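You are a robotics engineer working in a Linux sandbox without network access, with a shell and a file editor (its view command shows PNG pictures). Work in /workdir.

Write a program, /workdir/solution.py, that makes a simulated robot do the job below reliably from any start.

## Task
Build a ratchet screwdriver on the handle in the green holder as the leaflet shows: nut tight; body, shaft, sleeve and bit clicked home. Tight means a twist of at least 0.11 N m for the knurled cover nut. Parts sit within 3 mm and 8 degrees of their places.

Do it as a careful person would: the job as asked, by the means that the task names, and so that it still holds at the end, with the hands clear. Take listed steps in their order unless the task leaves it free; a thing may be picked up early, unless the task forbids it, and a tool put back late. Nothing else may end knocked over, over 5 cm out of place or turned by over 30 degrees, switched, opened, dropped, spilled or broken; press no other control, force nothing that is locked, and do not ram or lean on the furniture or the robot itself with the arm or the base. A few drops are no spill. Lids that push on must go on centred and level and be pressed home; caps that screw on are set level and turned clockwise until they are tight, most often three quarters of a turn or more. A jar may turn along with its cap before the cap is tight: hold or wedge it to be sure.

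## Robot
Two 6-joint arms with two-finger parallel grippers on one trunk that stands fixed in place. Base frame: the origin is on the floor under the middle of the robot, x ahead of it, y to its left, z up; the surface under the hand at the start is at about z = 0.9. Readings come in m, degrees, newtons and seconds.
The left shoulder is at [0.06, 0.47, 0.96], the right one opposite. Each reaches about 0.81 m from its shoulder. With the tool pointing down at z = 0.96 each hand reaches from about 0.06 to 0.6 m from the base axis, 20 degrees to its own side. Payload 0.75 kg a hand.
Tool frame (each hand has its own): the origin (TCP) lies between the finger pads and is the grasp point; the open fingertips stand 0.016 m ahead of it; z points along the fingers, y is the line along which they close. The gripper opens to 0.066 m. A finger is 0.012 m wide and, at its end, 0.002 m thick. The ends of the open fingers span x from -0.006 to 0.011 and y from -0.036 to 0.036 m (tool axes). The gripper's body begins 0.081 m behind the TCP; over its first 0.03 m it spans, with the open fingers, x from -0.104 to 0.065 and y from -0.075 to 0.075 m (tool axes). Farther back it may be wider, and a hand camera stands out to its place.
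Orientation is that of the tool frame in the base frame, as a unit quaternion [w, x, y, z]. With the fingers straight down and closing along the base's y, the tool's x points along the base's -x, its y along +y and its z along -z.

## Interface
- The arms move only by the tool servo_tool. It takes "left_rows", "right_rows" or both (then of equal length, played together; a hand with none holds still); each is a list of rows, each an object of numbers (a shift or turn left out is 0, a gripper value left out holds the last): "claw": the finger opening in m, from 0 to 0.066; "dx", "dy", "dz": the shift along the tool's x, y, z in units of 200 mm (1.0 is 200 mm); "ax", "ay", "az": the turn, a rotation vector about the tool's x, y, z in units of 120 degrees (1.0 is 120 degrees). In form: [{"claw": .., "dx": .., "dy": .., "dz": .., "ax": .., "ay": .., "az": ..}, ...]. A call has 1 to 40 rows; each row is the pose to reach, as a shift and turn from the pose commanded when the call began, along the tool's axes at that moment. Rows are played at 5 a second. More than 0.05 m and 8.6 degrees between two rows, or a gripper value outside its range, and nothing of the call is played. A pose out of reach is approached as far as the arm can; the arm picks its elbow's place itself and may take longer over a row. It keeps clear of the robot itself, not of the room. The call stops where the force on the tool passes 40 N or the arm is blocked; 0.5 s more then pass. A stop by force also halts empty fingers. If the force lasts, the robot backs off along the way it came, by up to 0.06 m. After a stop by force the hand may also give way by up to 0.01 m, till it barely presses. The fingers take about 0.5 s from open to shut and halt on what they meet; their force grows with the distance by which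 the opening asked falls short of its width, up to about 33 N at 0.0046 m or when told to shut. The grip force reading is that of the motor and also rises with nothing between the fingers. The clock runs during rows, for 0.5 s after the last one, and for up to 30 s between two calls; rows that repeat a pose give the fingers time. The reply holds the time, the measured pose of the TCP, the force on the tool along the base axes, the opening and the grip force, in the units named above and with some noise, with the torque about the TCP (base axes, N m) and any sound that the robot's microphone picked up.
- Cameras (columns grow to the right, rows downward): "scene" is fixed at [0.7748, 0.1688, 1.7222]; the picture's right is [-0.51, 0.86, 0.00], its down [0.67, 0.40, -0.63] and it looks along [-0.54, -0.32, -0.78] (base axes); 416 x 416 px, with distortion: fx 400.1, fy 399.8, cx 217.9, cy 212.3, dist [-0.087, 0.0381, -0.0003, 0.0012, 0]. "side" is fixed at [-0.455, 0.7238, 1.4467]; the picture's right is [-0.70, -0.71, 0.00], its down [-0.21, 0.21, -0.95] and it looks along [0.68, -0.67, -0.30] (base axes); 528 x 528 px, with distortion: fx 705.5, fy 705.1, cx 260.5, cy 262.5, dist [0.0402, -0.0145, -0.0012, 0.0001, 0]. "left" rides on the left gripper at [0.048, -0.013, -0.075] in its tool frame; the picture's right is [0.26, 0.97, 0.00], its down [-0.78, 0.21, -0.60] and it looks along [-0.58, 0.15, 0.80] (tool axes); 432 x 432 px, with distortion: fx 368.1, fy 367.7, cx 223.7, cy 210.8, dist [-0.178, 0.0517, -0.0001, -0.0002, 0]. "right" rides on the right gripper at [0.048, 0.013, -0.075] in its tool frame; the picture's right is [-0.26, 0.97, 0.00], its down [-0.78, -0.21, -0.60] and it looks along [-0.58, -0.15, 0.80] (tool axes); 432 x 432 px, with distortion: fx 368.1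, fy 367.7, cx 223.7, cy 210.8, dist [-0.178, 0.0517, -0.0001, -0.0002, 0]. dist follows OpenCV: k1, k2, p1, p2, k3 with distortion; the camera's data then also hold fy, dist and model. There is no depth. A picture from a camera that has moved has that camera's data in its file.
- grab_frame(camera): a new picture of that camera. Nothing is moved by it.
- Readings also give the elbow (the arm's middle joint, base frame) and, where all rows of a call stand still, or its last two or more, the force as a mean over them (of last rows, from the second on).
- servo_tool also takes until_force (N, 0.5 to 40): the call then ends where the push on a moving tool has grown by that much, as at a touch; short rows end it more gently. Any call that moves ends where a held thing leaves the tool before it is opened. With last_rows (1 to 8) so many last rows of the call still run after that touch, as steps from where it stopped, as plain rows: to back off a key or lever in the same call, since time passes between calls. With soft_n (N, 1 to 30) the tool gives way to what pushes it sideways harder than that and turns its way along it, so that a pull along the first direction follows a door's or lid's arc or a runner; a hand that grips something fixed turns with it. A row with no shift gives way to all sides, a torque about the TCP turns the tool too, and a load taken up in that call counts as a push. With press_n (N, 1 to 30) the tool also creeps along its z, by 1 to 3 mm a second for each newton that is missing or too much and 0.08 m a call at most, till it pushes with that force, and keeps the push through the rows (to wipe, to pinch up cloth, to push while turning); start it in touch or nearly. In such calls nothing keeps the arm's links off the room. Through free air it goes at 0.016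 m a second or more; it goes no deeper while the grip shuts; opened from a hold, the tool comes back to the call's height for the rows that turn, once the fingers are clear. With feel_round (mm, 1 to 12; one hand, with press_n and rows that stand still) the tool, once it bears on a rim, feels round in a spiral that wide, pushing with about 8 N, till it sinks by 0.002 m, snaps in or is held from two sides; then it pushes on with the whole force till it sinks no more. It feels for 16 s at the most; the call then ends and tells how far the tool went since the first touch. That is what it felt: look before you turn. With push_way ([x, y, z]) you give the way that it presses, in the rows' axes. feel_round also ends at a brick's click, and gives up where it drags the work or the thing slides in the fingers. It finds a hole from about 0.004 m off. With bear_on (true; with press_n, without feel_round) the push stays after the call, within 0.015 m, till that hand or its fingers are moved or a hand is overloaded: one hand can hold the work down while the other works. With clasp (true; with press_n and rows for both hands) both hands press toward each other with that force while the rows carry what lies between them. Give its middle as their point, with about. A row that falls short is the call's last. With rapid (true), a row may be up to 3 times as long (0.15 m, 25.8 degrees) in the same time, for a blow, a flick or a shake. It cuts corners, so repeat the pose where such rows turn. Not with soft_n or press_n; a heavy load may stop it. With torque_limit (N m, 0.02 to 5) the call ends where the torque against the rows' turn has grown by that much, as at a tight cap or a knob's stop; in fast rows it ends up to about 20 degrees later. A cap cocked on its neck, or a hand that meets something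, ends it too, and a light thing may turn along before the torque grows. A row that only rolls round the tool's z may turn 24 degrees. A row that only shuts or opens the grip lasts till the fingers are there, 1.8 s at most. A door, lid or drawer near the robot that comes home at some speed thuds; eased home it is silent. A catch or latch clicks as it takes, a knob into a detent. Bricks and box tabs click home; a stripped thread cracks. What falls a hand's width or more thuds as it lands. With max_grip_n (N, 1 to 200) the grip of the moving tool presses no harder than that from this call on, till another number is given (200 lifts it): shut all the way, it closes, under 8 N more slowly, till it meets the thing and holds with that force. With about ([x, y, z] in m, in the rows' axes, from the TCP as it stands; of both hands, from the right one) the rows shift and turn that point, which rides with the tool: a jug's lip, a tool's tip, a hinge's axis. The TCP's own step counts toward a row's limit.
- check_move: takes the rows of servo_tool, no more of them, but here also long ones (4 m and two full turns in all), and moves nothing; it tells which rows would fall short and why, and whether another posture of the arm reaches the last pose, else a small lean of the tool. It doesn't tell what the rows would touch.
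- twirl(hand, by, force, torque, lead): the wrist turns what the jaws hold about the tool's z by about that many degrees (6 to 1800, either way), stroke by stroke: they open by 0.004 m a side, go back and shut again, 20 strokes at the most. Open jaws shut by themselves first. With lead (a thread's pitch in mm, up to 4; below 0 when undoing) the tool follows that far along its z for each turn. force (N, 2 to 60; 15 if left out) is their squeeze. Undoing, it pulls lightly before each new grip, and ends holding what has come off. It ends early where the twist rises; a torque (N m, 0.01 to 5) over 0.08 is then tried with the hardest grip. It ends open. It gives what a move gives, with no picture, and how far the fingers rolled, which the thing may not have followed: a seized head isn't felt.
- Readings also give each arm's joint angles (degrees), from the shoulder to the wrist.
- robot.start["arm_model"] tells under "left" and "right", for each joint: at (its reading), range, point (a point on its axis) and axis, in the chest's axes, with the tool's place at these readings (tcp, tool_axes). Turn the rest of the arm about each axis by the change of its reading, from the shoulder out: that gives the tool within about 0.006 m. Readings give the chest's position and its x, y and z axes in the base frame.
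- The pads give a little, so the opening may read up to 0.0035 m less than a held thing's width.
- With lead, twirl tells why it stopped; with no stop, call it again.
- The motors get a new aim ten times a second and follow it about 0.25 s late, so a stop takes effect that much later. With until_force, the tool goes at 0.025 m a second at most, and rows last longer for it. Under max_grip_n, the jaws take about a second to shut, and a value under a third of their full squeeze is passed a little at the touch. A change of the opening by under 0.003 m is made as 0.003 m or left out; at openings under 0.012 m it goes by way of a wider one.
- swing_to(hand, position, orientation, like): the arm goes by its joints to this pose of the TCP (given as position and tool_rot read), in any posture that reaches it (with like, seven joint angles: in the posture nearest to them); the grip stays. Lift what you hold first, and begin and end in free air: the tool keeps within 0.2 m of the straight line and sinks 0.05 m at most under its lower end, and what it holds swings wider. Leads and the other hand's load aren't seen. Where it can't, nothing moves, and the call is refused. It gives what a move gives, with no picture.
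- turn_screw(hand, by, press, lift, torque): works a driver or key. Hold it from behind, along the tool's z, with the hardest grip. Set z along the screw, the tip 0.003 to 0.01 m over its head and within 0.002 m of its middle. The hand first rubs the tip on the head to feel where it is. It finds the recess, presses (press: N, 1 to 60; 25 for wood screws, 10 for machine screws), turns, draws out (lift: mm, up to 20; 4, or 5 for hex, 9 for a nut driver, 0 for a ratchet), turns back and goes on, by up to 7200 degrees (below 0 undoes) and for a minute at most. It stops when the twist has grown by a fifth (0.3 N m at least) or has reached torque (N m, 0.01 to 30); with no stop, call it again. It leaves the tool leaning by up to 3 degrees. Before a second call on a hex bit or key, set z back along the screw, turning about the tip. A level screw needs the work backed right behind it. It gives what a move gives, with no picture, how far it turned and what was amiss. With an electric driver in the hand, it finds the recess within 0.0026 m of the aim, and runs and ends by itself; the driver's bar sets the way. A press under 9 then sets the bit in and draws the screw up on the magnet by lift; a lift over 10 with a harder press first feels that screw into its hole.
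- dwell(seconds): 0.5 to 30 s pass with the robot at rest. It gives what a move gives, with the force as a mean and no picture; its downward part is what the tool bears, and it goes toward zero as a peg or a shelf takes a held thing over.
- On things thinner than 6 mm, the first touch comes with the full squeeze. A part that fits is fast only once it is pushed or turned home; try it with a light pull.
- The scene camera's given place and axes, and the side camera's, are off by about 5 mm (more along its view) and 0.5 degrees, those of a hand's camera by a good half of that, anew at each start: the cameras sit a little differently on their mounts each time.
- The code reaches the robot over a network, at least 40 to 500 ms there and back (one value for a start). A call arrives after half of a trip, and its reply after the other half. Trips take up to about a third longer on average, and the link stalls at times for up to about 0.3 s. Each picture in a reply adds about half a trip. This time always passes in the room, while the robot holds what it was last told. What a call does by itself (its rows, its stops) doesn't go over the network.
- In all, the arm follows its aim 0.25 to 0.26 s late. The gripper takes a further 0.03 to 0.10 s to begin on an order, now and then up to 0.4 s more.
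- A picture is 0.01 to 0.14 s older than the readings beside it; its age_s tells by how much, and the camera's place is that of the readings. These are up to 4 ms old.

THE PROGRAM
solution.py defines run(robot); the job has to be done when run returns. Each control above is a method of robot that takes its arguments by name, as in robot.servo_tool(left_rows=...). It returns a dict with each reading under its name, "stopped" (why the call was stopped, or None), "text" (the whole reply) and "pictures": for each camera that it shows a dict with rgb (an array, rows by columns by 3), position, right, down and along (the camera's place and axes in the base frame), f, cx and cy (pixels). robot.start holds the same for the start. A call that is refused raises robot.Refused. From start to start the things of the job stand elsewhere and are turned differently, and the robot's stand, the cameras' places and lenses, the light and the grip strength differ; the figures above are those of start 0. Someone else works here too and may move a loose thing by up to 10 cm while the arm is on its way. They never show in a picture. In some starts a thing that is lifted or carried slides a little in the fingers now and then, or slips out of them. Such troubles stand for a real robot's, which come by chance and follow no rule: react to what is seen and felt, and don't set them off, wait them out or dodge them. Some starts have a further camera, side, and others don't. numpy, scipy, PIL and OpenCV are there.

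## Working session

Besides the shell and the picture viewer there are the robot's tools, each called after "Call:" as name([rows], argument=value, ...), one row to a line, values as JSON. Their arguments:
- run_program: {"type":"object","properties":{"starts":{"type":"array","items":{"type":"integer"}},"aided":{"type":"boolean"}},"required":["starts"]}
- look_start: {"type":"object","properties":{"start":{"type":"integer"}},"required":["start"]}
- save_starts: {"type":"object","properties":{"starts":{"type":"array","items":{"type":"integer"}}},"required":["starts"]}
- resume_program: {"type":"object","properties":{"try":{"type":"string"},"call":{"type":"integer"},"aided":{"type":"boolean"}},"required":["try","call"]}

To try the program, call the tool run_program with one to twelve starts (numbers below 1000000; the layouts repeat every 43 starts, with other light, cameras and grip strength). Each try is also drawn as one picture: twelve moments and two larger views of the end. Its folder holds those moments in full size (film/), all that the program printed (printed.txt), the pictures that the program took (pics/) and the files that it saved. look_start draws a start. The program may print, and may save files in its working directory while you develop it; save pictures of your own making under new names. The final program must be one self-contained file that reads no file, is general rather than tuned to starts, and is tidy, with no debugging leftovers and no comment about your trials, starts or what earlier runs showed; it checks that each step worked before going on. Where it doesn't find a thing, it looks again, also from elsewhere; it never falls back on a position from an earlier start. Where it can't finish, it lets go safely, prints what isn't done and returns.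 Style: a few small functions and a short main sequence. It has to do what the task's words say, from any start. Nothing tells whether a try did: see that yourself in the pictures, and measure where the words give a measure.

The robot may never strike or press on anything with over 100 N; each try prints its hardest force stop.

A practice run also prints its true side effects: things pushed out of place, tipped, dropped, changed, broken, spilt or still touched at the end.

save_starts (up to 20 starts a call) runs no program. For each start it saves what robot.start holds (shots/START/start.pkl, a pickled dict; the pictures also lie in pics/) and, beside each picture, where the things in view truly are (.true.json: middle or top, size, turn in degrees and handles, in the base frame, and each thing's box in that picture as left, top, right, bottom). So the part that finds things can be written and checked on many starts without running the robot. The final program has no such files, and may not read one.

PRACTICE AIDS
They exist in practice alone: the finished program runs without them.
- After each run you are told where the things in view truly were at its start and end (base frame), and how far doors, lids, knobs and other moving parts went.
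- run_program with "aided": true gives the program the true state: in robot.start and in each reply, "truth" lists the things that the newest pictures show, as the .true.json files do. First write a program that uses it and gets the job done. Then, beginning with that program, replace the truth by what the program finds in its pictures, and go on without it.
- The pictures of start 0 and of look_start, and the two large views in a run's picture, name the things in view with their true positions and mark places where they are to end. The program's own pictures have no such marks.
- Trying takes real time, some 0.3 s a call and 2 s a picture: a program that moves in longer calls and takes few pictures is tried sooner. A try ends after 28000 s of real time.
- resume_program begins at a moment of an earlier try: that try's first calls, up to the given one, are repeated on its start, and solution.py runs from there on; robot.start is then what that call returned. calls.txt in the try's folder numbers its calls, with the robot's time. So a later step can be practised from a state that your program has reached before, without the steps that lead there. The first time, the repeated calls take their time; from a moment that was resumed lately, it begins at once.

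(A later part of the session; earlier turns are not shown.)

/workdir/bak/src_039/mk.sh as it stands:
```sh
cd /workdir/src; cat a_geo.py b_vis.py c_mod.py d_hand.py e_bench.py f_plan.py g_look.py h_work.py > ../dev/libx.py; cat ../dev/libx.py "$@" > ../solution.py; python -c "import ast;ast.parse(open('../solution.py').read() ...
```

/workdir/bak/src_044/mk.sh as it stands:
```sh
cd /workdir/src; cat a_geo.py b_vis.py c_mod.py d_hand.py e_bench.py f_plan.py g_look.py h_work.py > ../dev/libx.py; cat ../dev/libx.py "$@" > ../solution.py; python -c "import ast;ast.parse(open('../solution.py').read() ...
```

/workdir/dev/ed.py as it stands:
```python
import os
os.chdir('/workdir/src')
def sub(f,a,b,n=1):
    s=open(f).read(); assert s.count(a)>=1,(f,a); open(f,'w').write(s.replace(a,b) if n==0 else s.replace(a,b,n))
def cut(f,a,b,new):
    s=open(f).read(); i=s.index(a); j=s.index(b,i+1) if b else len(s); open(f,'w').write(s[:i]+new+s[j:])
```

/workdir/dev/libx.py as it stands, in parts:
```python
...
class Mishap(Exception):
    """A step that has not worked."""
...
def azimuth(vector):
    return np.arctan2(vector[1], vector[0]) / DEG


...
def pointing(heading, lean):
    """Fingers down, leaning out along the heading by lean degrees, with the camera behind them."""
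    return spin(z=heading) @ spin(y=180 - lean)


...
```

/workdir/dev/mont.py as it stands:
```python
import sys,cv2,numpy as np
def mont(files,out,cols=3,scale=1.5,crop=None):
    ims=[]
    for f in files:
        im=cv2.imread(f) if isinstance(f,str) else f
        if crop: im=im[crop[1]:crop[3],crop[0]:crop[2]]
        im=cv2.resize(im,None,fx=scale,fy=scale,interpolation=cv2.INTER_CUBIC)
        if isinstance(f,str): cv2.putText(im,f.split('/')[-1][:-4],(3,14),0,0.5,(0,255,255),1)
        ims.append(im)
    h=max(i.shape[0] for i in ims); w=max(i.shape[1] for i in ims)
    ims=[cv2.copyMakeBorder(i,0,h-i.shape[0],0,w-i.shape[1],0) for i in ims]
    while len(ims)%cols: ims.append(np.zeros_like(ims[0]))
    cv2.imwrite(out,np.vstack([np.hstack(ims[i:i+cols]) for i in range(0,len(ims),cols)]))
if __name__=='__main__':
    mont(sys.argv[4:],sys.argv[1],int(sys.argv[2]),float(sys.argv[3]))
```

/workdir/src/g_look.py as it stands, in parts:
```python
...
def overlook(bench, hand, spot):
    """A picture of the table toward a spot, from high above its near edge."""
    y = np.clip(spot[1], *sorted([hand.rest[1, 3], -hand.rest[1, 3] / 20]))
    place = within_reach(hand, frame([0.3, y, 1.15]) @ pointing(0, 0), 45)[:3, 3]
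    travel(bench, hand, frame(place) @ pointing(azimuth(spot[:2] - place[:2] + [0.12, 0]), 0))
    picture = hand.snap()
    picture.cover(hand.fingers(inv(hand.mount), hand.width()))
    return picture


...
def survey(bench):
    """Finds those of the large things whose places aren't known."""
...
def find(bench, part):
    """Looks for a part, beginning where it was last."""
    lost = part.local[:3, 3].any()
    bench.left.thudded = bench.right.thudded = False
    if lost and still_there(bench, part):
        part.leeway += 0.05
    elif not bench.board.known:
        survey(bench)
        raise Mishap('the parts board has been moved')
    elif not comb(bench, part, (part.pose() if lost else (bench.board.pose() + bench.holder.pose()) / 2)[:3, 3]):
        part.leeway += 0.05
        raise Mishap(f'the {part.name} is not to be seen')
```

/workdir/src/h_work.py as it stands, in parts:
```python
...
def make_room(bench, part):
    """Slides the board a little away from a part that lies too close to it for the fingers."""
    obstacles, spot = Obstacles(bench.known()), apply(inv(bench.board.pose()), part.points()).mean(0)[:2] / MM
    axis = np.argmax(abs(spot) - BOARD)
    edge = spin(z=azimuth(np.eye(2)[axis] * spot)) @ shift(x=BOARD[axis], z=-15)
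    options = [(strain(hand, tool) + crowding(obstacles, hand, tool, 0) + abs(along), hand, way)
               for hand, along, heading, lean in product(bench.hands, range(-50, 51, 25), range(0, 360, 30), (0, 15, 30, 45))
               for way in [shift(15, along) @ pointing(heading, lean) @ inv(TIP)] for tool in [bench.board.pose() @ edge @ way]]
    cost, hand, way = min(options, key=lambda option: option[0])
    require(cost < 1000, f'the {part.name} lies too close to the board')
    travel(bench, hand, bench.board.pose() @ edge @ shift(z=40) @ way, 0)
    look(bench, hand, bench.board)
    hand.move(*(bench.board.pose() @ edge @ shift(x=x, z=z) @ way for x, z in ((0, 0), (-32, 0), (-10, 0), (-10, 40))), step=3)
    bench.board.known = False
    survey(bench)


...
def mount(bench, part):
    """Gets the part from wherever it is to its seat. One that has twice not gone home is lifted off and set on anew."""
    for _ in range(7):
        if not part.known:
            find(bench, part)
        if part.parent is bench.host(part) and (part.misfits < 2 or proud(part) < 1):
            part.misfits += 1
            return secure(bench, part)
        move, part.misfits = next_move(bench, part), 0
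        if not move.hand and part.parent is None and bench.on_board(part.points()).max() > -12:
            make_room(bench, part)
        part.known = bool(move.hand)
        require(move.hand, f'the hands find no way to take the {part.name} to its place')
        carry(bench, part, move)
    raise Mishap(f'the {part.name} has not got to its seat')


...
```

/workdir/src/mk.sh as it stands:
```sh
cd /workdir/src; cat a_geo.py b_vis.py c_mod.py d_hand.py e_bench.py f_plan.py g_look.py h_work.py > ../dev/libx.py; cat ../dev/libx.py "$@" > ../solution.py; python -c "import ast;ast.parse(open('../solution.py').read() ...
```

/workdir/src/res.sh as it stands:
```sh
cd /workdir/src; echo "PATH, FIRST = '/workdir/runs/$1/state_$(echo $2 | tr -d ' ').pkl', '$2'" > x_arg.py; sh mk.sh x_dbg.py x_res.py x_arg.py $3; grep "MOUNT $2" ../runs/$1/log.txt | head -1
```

```bash
cd /workdir; grep -v "sight\|among" runs/045_start80/log.txt | cut -c1-190 | head -120
```

```text
MOUNT bit call 1190 clock 2589.2 real 883
 plan none
   look 268 l d3.1 [-0.7 -4.2 1.1 -0.5 0.1 -0.4] 0.76  board:0.85 T [0.44, 0.151] y-96 t0 z0.9
   look 270 r d6.0 [0.5 -0.4 -0.4 -0.4 0.4 0.8] 0.77  board:-1.00 [-0.0 -0.0 0.0 0.0 0.0 -0.0] T [0.416, 0.156] y-95 t0 z0.9
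   look 274 r d6.0 [0.0 0.0 0.0 0.0 0.0 0.0] 0.33/0.22  board:0.40 [-14.2 -4.7 0.0 0.0 0.0 -0.2] T [0.416, 0.156] y-95 t0 z0.9
   look 276 r d6.0 [0.0 0.0 0.0 0.0 0.0 0.0] 0.00/0.00  board:-1.00 [0.0 0.0 0.0 0.0 0.0 0.0] T [0.416, 0.156] y-95 t0 z0.9
!! the parts board is not to be seen call 1235
 recover [None, None] [0.0, 0.0]
MOUNT bit call 1238 clock 2748.8 real 948
 plan bit right cost 196 lean 50 -40 w8 to table up [0.41, -0.028, 0.925] [49, 54, 43, 14, 34, -18] [61, 23, 90, -39, 42, -115] 5s
   look 277 r d6.0 [3.6 1.2 0.7 0.3 -1.2 0.7] 0.67  bit:0.71 [-0.1 -0.0 -0.0 -0.0 0.0 -0.4] T [0.507, 0.104] y-30 t90 z0.9
   look 278 r d0.9 [0.3 -0.4 0.2 -0.0 -0.1 -0.0] 0.51  bit:0.55 [-0.1 0.1 -0.0 0.0 0.1 0.5] T [0.507, 0.104] y-30 t90 z0.9
   look 279 r d0.6 [0.1 -0.1 -0.0 -0.0 -0.0 -0.0] 0.48/0.50  bit:0.51 [-0.0 0.1 0.0 0.0 0.1 0.3] T [0.507, 0.104] y-30 t90 z0.9
!! the fingers have missed the bit call 1285
 recover [None, None] [0.0, 5.9]
MOUNT bit call 1288 clock 2846.8 real 990
 find bit
   look 280 l d4.0 [-1.0 0.1 -0.7 -0.2 0.1 0.0] 0.73  bit:0.76 [0.6 -0.1 0.0 0.1 -0.0 -0.6] T [0.507, 0.104] y-29 t90 z0.9
   look 281 l d0.5 [0.0 0.0 -0.0 -0.0 0.0 0.0] 0.73  bit:0.75 [-0.0 -0.0 0.0 0.0 0.0 -0.0] T [0.507, 0.104] y-29 t90 z0.9
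 found [0.523 0.115 0.903] T [0.507, 0.104] y-29 t90 z0.9
 plan bit right cost 204 lean 50 -40 w8 to table up [0.41, -0.028, 0.925] [49, 54, 43, 14, 34, -18] [61, 23, 90, -39, 42, -115] 5s
   look 282 r d6.0 [-0.1 0.5 -0.5 0.6 -2.3 0.1] 0.62  bit:0.65 [0.0 -0.0 0.0 -0.0 0.1 -0.0] T [0.507, 0.104] y-29 t90 z0.9
   look 283 r d0.7 [-0.1 0.1 0.4 0.0 -0.0 0.0] 0.62  bit:0.65 [0.1 -0.1 -0.0 0.0 0.0 0.1] T [0.507, 0.104] y-29 t90 z0.9
   look 284 r d0.6 [0.0 -0.1 0.0 -0.0 -0.0 -0.0] 0.64  bit:0.66 [-0.0 0.1 -0.0 0.0 0.1 -0.1] T [0.507, 0.104] y-29 t90 z0.9
  picked F[2.3, 1.9, 3.3] w5.3
   route bit 3 [-5. -6. 38.] [0. 0. 0.] 1s
   look 285 r d6.0 [-3.4 -3.8 -1.2 -1.0 1.1 1.0] 0.54/0.54 board:-1.00 bit:0.37 [-0.2 0.0 0.3 0.4 -0.7 -0.5] T [0.394, -0.033] y-159 t7 z0.925
   look 286 r d0.5 [-0.0 0.0 -0.0 0.0 0.0 0.0] 0.63 board:-1.00 bit:0.46 [-0.1 -0.0 0.1 0.3 -0.2 -0.3] T [0.394, -0.033] y-159 t7 z0.925
   look 287 r d1.8 [-0.0 0.4 -0.1 0.0 0.0 0.2] 0.54/0.54 board:-1.00 bit:0.41 [0.1 -0.0 0.0 0.1 0.1 -0.1] T [0.398, -0.031] y-164 t3 z0.91
  release [-11.3 4.4 -20.8 -5.3 1.3 3.1] F[-0.1, -1.2, 4.2] w5.3
   look 288 r d4.0 [6.5 0.3 7.5 -0.0 5.8 1.0] 0.43/0.48 board:-1.00 bit:0.50 [-5.1 -10.6 -0.1 3.9 0.9 3.2] T [0.392, -0.027] y-162 t0 z0.9
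   look 289 r d0.5 [-0.1 0.0 0.1 0.0 0.0 0.0] 0.56 board:-1.00 bit:0.53 [0.1 -0.0 -0.0 0.1 0.0 -0.0] T [0.392, -0.027] y-162 t0 z0.9
 plan bit right cost 64 lean 38 34 w6 to sleeve up [0.474, -0.116, 1.12] [52, 17, 96, 7, 29, -6] [43, 17, 57, -7, 73, 12] 4s
   look 290 r d4.0 [4.0 0.3 -0.4 -0.7 -1.8 -0.3] 0.46/0.49  bit:0.30 [-1.5 -0.5 -0.0 -0.2 1.1 -5.3] T [0.392, -0.027] y-162 t0 z0.9
!! the bit is not where it was call 1371
 recover [None, None] [21.8, 66.1]
MOUNT bit call 1374 clock 3046.4 real 1086
 find bit
   look 291 r d4.0 [-2.6 2.5 2.6 -0.8 1.5 0.1] 0.56 board:-1.00 bit:0.50 [-5.2 -2.4 -0.0 -0.1 -0.2 -0.9] T [0.392, -0.027] y-162 t0 z0.9
   look 292 r d0.5 [-0.1 -0.0 0.0 -0.0 0.0 0.0] 0.60 board:-1.00 bit:0.51 [0.1 0.0 -0.0 -0.0 -0.1 -0.1] T [0.392, -0.027] y-162 t0 z0.9
 found [ 0.384 -0.034  0.925] T [0.392, -0.027] y-162 t0 z0.9
 plan bit right cost 74 lean 33 34 w6 to sleeve up [0.475, -0.116, 1.12] [65, 30, 73, -34, 69, 89] [43, 17, 57, -7, 73, 11] 4s
   look 293 r d4.0 [-3.6 -1.7 0.7 -0.6 -0.5 1.2] 0.54/0.57  bit:0.14 [-0.2 3.8 0.0 -0.1 0.1 -0.9] T [0.392, -0.027] y-162 t0 z0.9
!! the bit is not where it was call 1378
 recover [None, None] [21.0, 66.1]
MOUNT bit call 1381 clock 3070.9 real 1102
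 find bit
   look 294 r d4.0 [-0.0 -2.3 5.0 0.4 1.0 -0.3] 0.59 board:-1.00 bit:0.52 [-1.2 -1.9 -0.0 -0.2 -0.3 -5.4] T [0.392, -0.027] y-162 t0 z0.9
   look 295 r d0.5 [-0.0 -0.0 0.0 0.0 0.0 0.0] 0.66 board:-1.00 bit:0.57 [0.0 0.1 -0.0 -0.1 -0.1 -0.1] T [0.392, -0.027] y-162 t0 z0.9
 found [ 0.382 -0.032  0.925] T [0.392, -0.027] y-162 t0 z0.9
 plan bit right cost 74 lean 34 34 w6 to sleeve up [0.478, -0.123, 1.12] [65, 34, 67, -34, 76, 94] [42, 16, 58, -5, 72, 11] 4s
   look 296 r d4.0 [0.1 -0.1 0.3 0.2 0.1 -0.0] 0.59/0.61  bit:0.05 [0.3 0.3 0.0 0.0 -0.0 0.1] T [0.392, -0.027] y-162 t0 z0.9
!! the bit is not where it was call 1385
 recover [None, None] [21.0, 66.1]
MOUNT bit call 1388 clock 3095.8 real 1118
 find bit
   look 297 r d4.0 [-1.4 -1.1 4.3 0.4 1.2 0.2] 0.66 board:-1.00 bit:0.63 [-1.2 0.9 -0.0 -0.0 -0.2 -2.2] T [0.392, -0.027] y-162 t0 z0.9
   look 298 r d0.5 [0.0 -0.1 -0.0 -0.0 0.0 0.0] 0.69 board:-1.00 bit:0.64 [-0.0 0.1 -0.0 -0.0 -0.0 -0.1] T [0.392, -0.027] y-162 t0 z0.9
 found [ 0.382 -0.031  0.925] T [0.392, -0.027] y-162 t0 z0.9
 plan bit right cost 91 lean 33 30 w6 to sleeve up [0.477, -0.124, 1.12] [57, 19, 91, -12, 39, 27] [41, 20, 50, -4, 81, 10] 4s
   look 299 r d3.6 [2.9 0.2 2.2 -0.1 0.1 -0.1] 0.59/0.65  bit:0.39 [-0.9 -2.8 -0.1 -0.1 0.0 -8.2] T [0.392, -0.027] y-162 t0 z0.9
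   look 300 r d1.7 [4.7 -0.5 -1.7 0.2 -0.3 -0.1] 0.55/0.61  bit:0.39 [-1.0 -0.3 -0.1 -0.3 -0.2 -4.4] T [0.392, -0.027] y-162 t0 z0.9
   look 301 r d1.2 [3.8 0.2 1.7 -0.1 0.9 -0.1] 0.45/0.53  bit:0.39 [-1.2 -0.2 -0.1 0.0 -0.0 -3.8] T [0.392, -0.027] y-162 t0 z0.9
!! the fingers have missed the bit call 1401
 recover [None, None] [0.0, 66.1]
MOUNT bit call 1404 clock 3132.1 real 1141
 find bit
   look 302 r d4.0 [1.9 -1.1 6.5 0.7 1.5 -0.2] 0.49/0.64 board:-1.00 bit:0.60 [6.3 3.6 -0.0 0.3 -1.2 16.3] T [0.392, -0.027] y-162 t0 z0.9
   look 303 r d0.5 [-0.0 0.0 0.0 0.0 0.0 0.0] 0.69 board:-1.00 bit:0.62 [0.0 -0.0 -0.0 -0.0 -0.0 -0.0] T [0.392, -0.027] y-162 t0 z0.9
 found [ 0.385 -0.031  0.925] T [0.392, -0.027] y-162 t0 z0.9
 plan bit right cost 64 lean 36 35 w6 to sleeve up [0.479, -0.12, 1.12] [66, 35, 66, -36, 77, 97] [42, 17, 57, -6, 72, 11] 4s
   look 304 r d4.0 [0.6 -0.1 0.4 0.2 -0.1 0.7] 0.59/0.60  bit:0.11 [1.0 1.7 0.0 -0.2 0.1 -0.0] T [0.392, -0.027] y-162 t0 z0.9
!! the bit is not where it was call 1408
 recover [None, None] [21.6, 66.1]
MOUNT bit call 1411 clock 3155.4 real 1156
 find bit
   look 305 r d4.0 [-4.4 -1.8 5.6 -0.3 -0.0 -0.5] 0.64 board:-1.00 bit:0.63 [-0.9 -1.4 -0.0 0.1 0.0 -3.6] T [0.392, -0.027] y-162 t0 z0.9
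   look 306 r d0.5 [-0.0 -0.1 -0.0 -0.0 -0.0 -0.0] 0.71 board:-1.00 bit:0.65 [0.0 0.2 0.0 0.0 0.0 -0.1] T [0.392, -0.027] y-162 t0 z0.9
 found [ 0.385 -0.03   0.925] T [0.392, -0.027] y-162 t0 z0.9
 plan bit right cost 96 lean 34 30 w6 to sleeve up [0.479, -0.123, 1.12] [58, 20, 91, -18, 40, 35] [41, 21, 49, -4, 81, 10] 4s
   look 307 r d3.5 [1.0 -1.0 1.4 -0.3 0.4 0.4] 0.56/0.57  bit:0.28 [0.6 -0.4 -0.0 -0.0 -0.0 -2.0] T [0.392, -0.027] y-162 t0 z0.9
   look 308 r d1.1 [6.0 2.7 -1.9 0.6 -0.4 -0.5] 0.56/0.60  bit:0.35 [-2.1 -1.6 -0.1 -0.1 -0.1 -3.5] T [0.392, -0.027] y-162 t0 z0.9
   look 309 r d1.1 [4.8 0.6 0.6 -0.3 0.7 -0.1] 0.45/0.52  bit:0.37 [-1.6 -0.5 -0.0 0.1 0.1 -3.6] T [0.392, -0.027] y-162 t0 z0.9
!! the fingers have missed the bit call 1425
Traceback (most recent call last):
  File "solution.py", line 1804, in run
    persist(bench, mount, part)
    ~~~~~~~^^^^^^^^^^^^^^^^^^^^
  File "solution.py", line 1608, in persist
    raise Mishap(trouble)
<run_path>.Mishap: the fingers have missed the bit
```

```bash
cd /workdir; grep -n "sight 26[89]\|sight 27[0-6]" runs/045_start80/log.txt | cut -c1-150; ls runs/045_start80 | grep -E "^2(69|7[0-6])"; python dev/mont.py v/a.png 3 0.42 runs/045_start80/268board.jpg runs/045_start80/269sight.jpg runs/045_start80/271sight.jpg runs/045_start80/273sight.jpg runs/045_start80/274board.jpg runs/045_start80/275sight.jpg; sed -n 215,291p src/b_vis.py
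```

```text
4:   sight 269 0.90 0.89 0.89 0.86 0.58 0.56 ([0.431, 0.149, 0.925], np.float64(1.0), -5) 1s
6:   sight 271 0.29 0.38 0.33 0.33 0.08 0.28 ([0.353, 0.052, 0.925], np.float64(1.0), -28) 1s
7:   sight 272 False 0s
8:   sight 273 0.50 0.49 0.26 0.49 0.28 0.46 ([0.351, 0.016, 0.925], np.float64(1.0), -2) 1s
10:   sight 275 0.48 0.43 0.45 0.46 0.21 0.13 ([0.419, 0.085, 0.925], np.float64(1.0), -8) 1s
269sight.jpg
270board.jpg
271sight.jpg
273sight.jpg
274board.jpg
275sight.jpg
276board.jpg
        return []
    few, random = slice(0, None, len(pixels) // 200 + 1), np.random.default_rng(0)
    pixels, normals, slopes = pixels[few], normals[few], slopes[:, few]
    scatter = np.median(np.linalg.norm(slopes, axis=(0, 2))) + 0.1
    best, noise = np.zeros((1, count)), 1.2
    for blur in [blur for blur in (12, 7, 4, 2) if blur <= max(scatter, 2)]:
        for _ in range(2):
            z = best[random.integers(len(best), size=1500)] + random.normal(0, noise, (1500, count))
            rates = picture.rate(pixels + np.tensordot(z, slopes, 1), normals, blur) - 0.002 * (z ** 2).sum(1)
            best, noise = z[np.argsort(-rates)[:30]], min(noise * 0.7, 1.2 * blur / scatter)
    return [best[0]]


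def refined(picture, scene, z):
    """Lays the outline of scene(z) on the nearest edges. Returns a score, z, the points' owners and their match."""
    for reach in (7, 4, 2.5):
        owners, pixels, normals, slopes = linearised(picture, scene, z)
        if len(owners) < 8:
            return 0, z, owners, np.zeros(len(owners))
        places, trust = picture.steps(pixels, normals, reach)
        slopes, step = (slopes * normals).sum(2).T, np.zeros(len(z))
        for width in np.geomspace(reach * 0.6, max(0.6, reach * 0.2), 10):
            misses = places - (slopes @ step)[:, None]
            match = trust * np.exp(-0.5 * (misses / width) ** 2)
            weights = match / (match.sum(1, keepdims=True) + 0.2) / max(1.0, width * 1.5) ** 2
            normal = slopes.T @ (slopes * weights.sum(1)[:, None]) + np.eye(len(z))
            step += np.linalg.solve(normal, slopes.T @ (weights * misses).sum(1) - z - step)
        z = z + step
    return (match.max(1).sum() - z @ z / 2) / (len(match) + 5), z, owners, match.max(1)


def fit(picture, scene, spread):
    """Adjusts x, expected near 0 within spread, till the [(shape, pose)] of scene(x) lie on the picture's edges.

    Returns a score, x, and for each edge point its shape's index and how well it is matched."""
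    def scaled(z):
        return scene(z * spread)

    starts = [np.zeros(len(spread))] + guesses(picture, scaled, len(spread))
    score, z, owners, match = max((refined(picture, scaled, z) for z in starts), key=lambda result: result[0])
    return score, z * spread, owners, match


def search(picture, view, shapes, attitudes, spots, blur):
    """The poses, best first, in which a group of [(shape, pose)] suits the picture: these attitudes on these spots."""
    spots, found = spots[picture.shows(picture.pixels(apply(view, spots)))], []
    tiles = np.round(spots / (0.25 * (inv(view)[2, 3] - TABLE))) @ [1, 100, 0]
    for tile in (spots[tiles == number] for number in np.unique(tiles)):
        for attitude in attitudes:
            base = view @ frame(tile.mean(0)) @ attitude
            _, placed, _, normals = picture.outline([(shape, base @ pose) for shape, pose in shapes], 2 * blur)
            rates = picture.rate(picture.pixels(placed + (tile - tile.mean(0))[:, None] @ view[:3, :3].T), normals, blur)
            found.append((rates.max(), frame(tile[rates.argmax()]) @ attitude))
    return [pose for _, pose in sorted(found, key=lambda entry: -entry[0])]


def specks(picture, view, spots, size):
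    """The few spots on which something of about this size seems to lie."""
    spots = spots[::len(spots) // 30000 + 1]
    inner, outer = (picture.pixels(apply(view, spots[:, None] + polygon(radius, height, count) * MM))
                    for radius, height, count in ((1.5, 2.5, 5), (0.6 * size + 4, 0, 16)))
    rates, found = picture.stands_out(inner, outer) if len(spots) else np.zeros(0), []
    while len(found) < 4 and rates.max(initial=0) > 0.15:
        found.append(spots[rates.argmax()])
        rates[np.linalg.norm(spots - found[-1], axis=1) < 0.7 * size * MM] = 0
    return found


def distinctness(picture, points):
    """How well the figure of these points, given in the camera, stands out from what is round it."""
    pixels = picture.pixels(points)
    hull = ConvexHull(pixels)
    corners = pixels[hull.vertices]
    rim = np.linspace(corners, np.roll(corners, 1, 0), 8).reshape(-1, 2)
    outward = hull.equations[(rim @ hull.equations[:, :2].T + hull.equations[:, 2]).argmax(1), :2]
    inner = 0.8 * pixels + 0.2 * pixels.mean(0)
    return picture.stands_out(inner[None], (rim + outward * (3 + 0.6 / points[:, 2].mean()))[None])[0]
```

View /workdir/v/a.png

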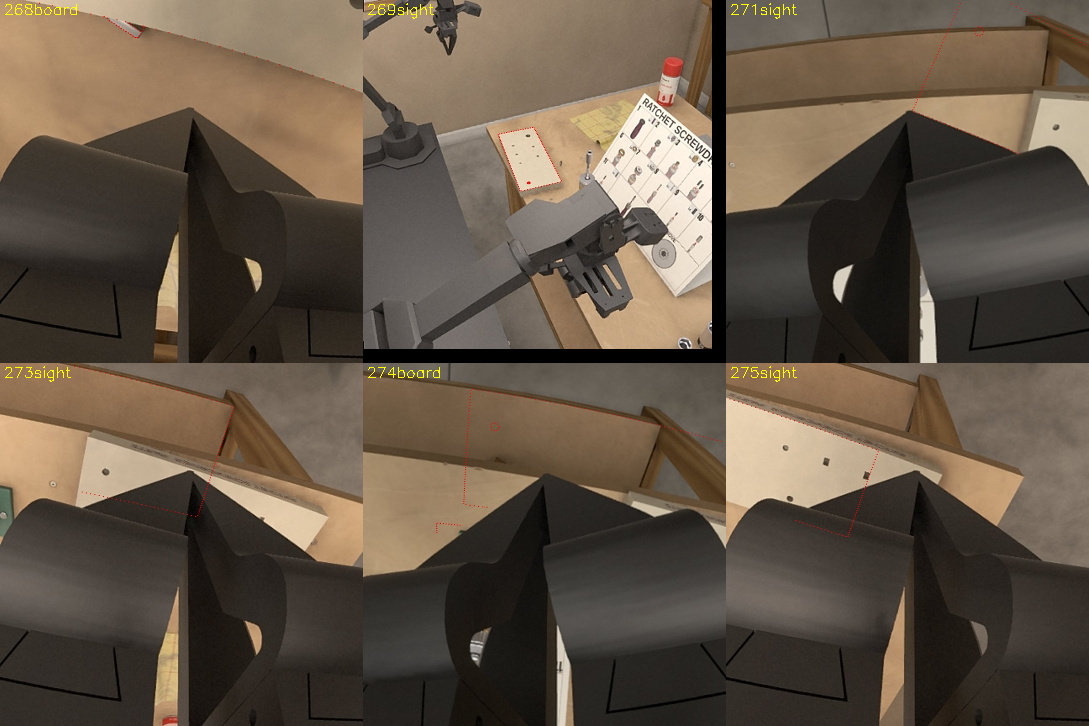

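```bash
cd /workdir/src; PYTHONPATH=../dev python - <<'E'
from ed import *
sub('g_look.py',"pointing(azimuth(spot[:2] - place[:2] + [0.12, 0]), 0))","pointing(azimuth(spot[:2] - place[:2] + [0.12, 0]), 0), 66)")
sub('g_look.py',"""        survey(bench)
        raise Mishap('the parts board has been moved')""","""        raise Mishap('the parts board has been moved')""")
sub('h_work.py',"""    bench.board.known = False
    survey(bench)
""","""    bench.board.known = False
""")
sub('h_work.py',"""    for _ in range(7):
        if not part.known:""","""    if not bench.board.known:
        survey(bench)
    for _ in range(7):
        if not part.known:""")
E
sh res.sh 044_start80 bit
```

```text
MOUNT bit call 1190 clock 2589.2 real 2007
```

Call:
resume_program(try="044_start80", call=1190, aided=true)

```text
start 80: the program ran to its end; ended at 3038 s after 189 calls; force stops 0; side effects: none; picture: runs/046_start80/film.png
truly, at the start (base frame, m): small bronze bush middle [0.421, 0.263, 0.931], turned -96.0 degrees; steel pawl middle [0.416, 0.218, 0.929], turned -96.0 degrees; steel pawl middle [0.412, 0.173, 0.929], turned -96.0 degrees; ratchet gear middle [0.474, 0.187, 0.932], turned -96.0 degrees; fluted selector collar middle [0.464, 0.09, 0.932], turned -96.0 degrees; rod magnet middle [0.408, 0.129, 0.928], turned -96.0 degrees; ratchet body middle [0.479, 0.247, 0.927], turned -96.0 degrees; knurled cover nut middle [0.459, 0.032, 0.934], turned -96.0 degrees; screwdriver shaft middle [0.469, 0.138, 0.95], turned -96.0 degrees; bit holder sleeve middle [0.403, 0.084, 0.94], turned -96.0 degrees; deep nineteen millimetre socket middle [0.474, -0.531, 0.938], turned -99.0 degrees; short twelve millimetre socket middle [0.413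, -0.589, 0.919], turned -96.0 degrees; beige parts board middle [0.44, 0.151, 0.912], turned -96.0 degrees; short nineteen millimetre socket middle [0.413, -0.65, 0.919], turned -94.0 degrees; short twenty-two millimetre socket middle [0.485, -0.588, 0.919], turned -98.0 degrees; deep twenty-four millimetre socket middle [0.549, -0.531, 0.938], turned -79.0 degrees
truly, at the end (base frame, m): fluted selector collar middle [0.473, -0.12, 1.026], turned -86.0 degrees; ratchet body middle [0.473, -0.12, 1.017], turned -90.0 degrees; knurled cover nut middle [0.473, -0.12, 1.042], turned -122.0 degrees; screwdriver shaft middle [0.473, -0.12, 1.078], turned -124.0 degrees; bit holder sleeve middle [0.473, -0.12, 1.118], turned -89.0 degrees; new cross-head bit middle [0.473, -0.12, 1.132], turned 97.0 degrees; deep nineteen millimetre socket middle [0.474, -0.531, 0.938], turned -99.0 degrees; short twelve millimetre socket middle [0.413, -0.589, 0.919], turned -96.0 degrees; short nineteen millimetre socket middle [0.413, -0.65, 0.919], turned -94.0 degrees; short twenty-two millimetre socket middle [0.485, -0.588, 0.919], turned -98.0 degrees; deep twenty-four millimetre socket middle [0.549, -0.531, 0.938], turned -79.0 degrees; short ten millimetre socket middle [0.483, -0.65, 0.919], turned -74.0 degrees; deep seventeen millimetre socket middle [0.552, -0.589, 0.938], turned -78.0 degrees; deep twenty-one millimetre socket middle [0.553, -0.649, 0.938], turned -82.0 degrees; beige parts board middle [0.417, 0.156, 0.912], turned -95.0 degrees; bare screwdriver handle middle [0.473, -0.12, 0.962], turned -90.0 degrees
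the hands find no way to take the bit to its place
```

```bash
cd /workdir/src; sh mk.sh x_dbg.py
```

```text
(no output)
```

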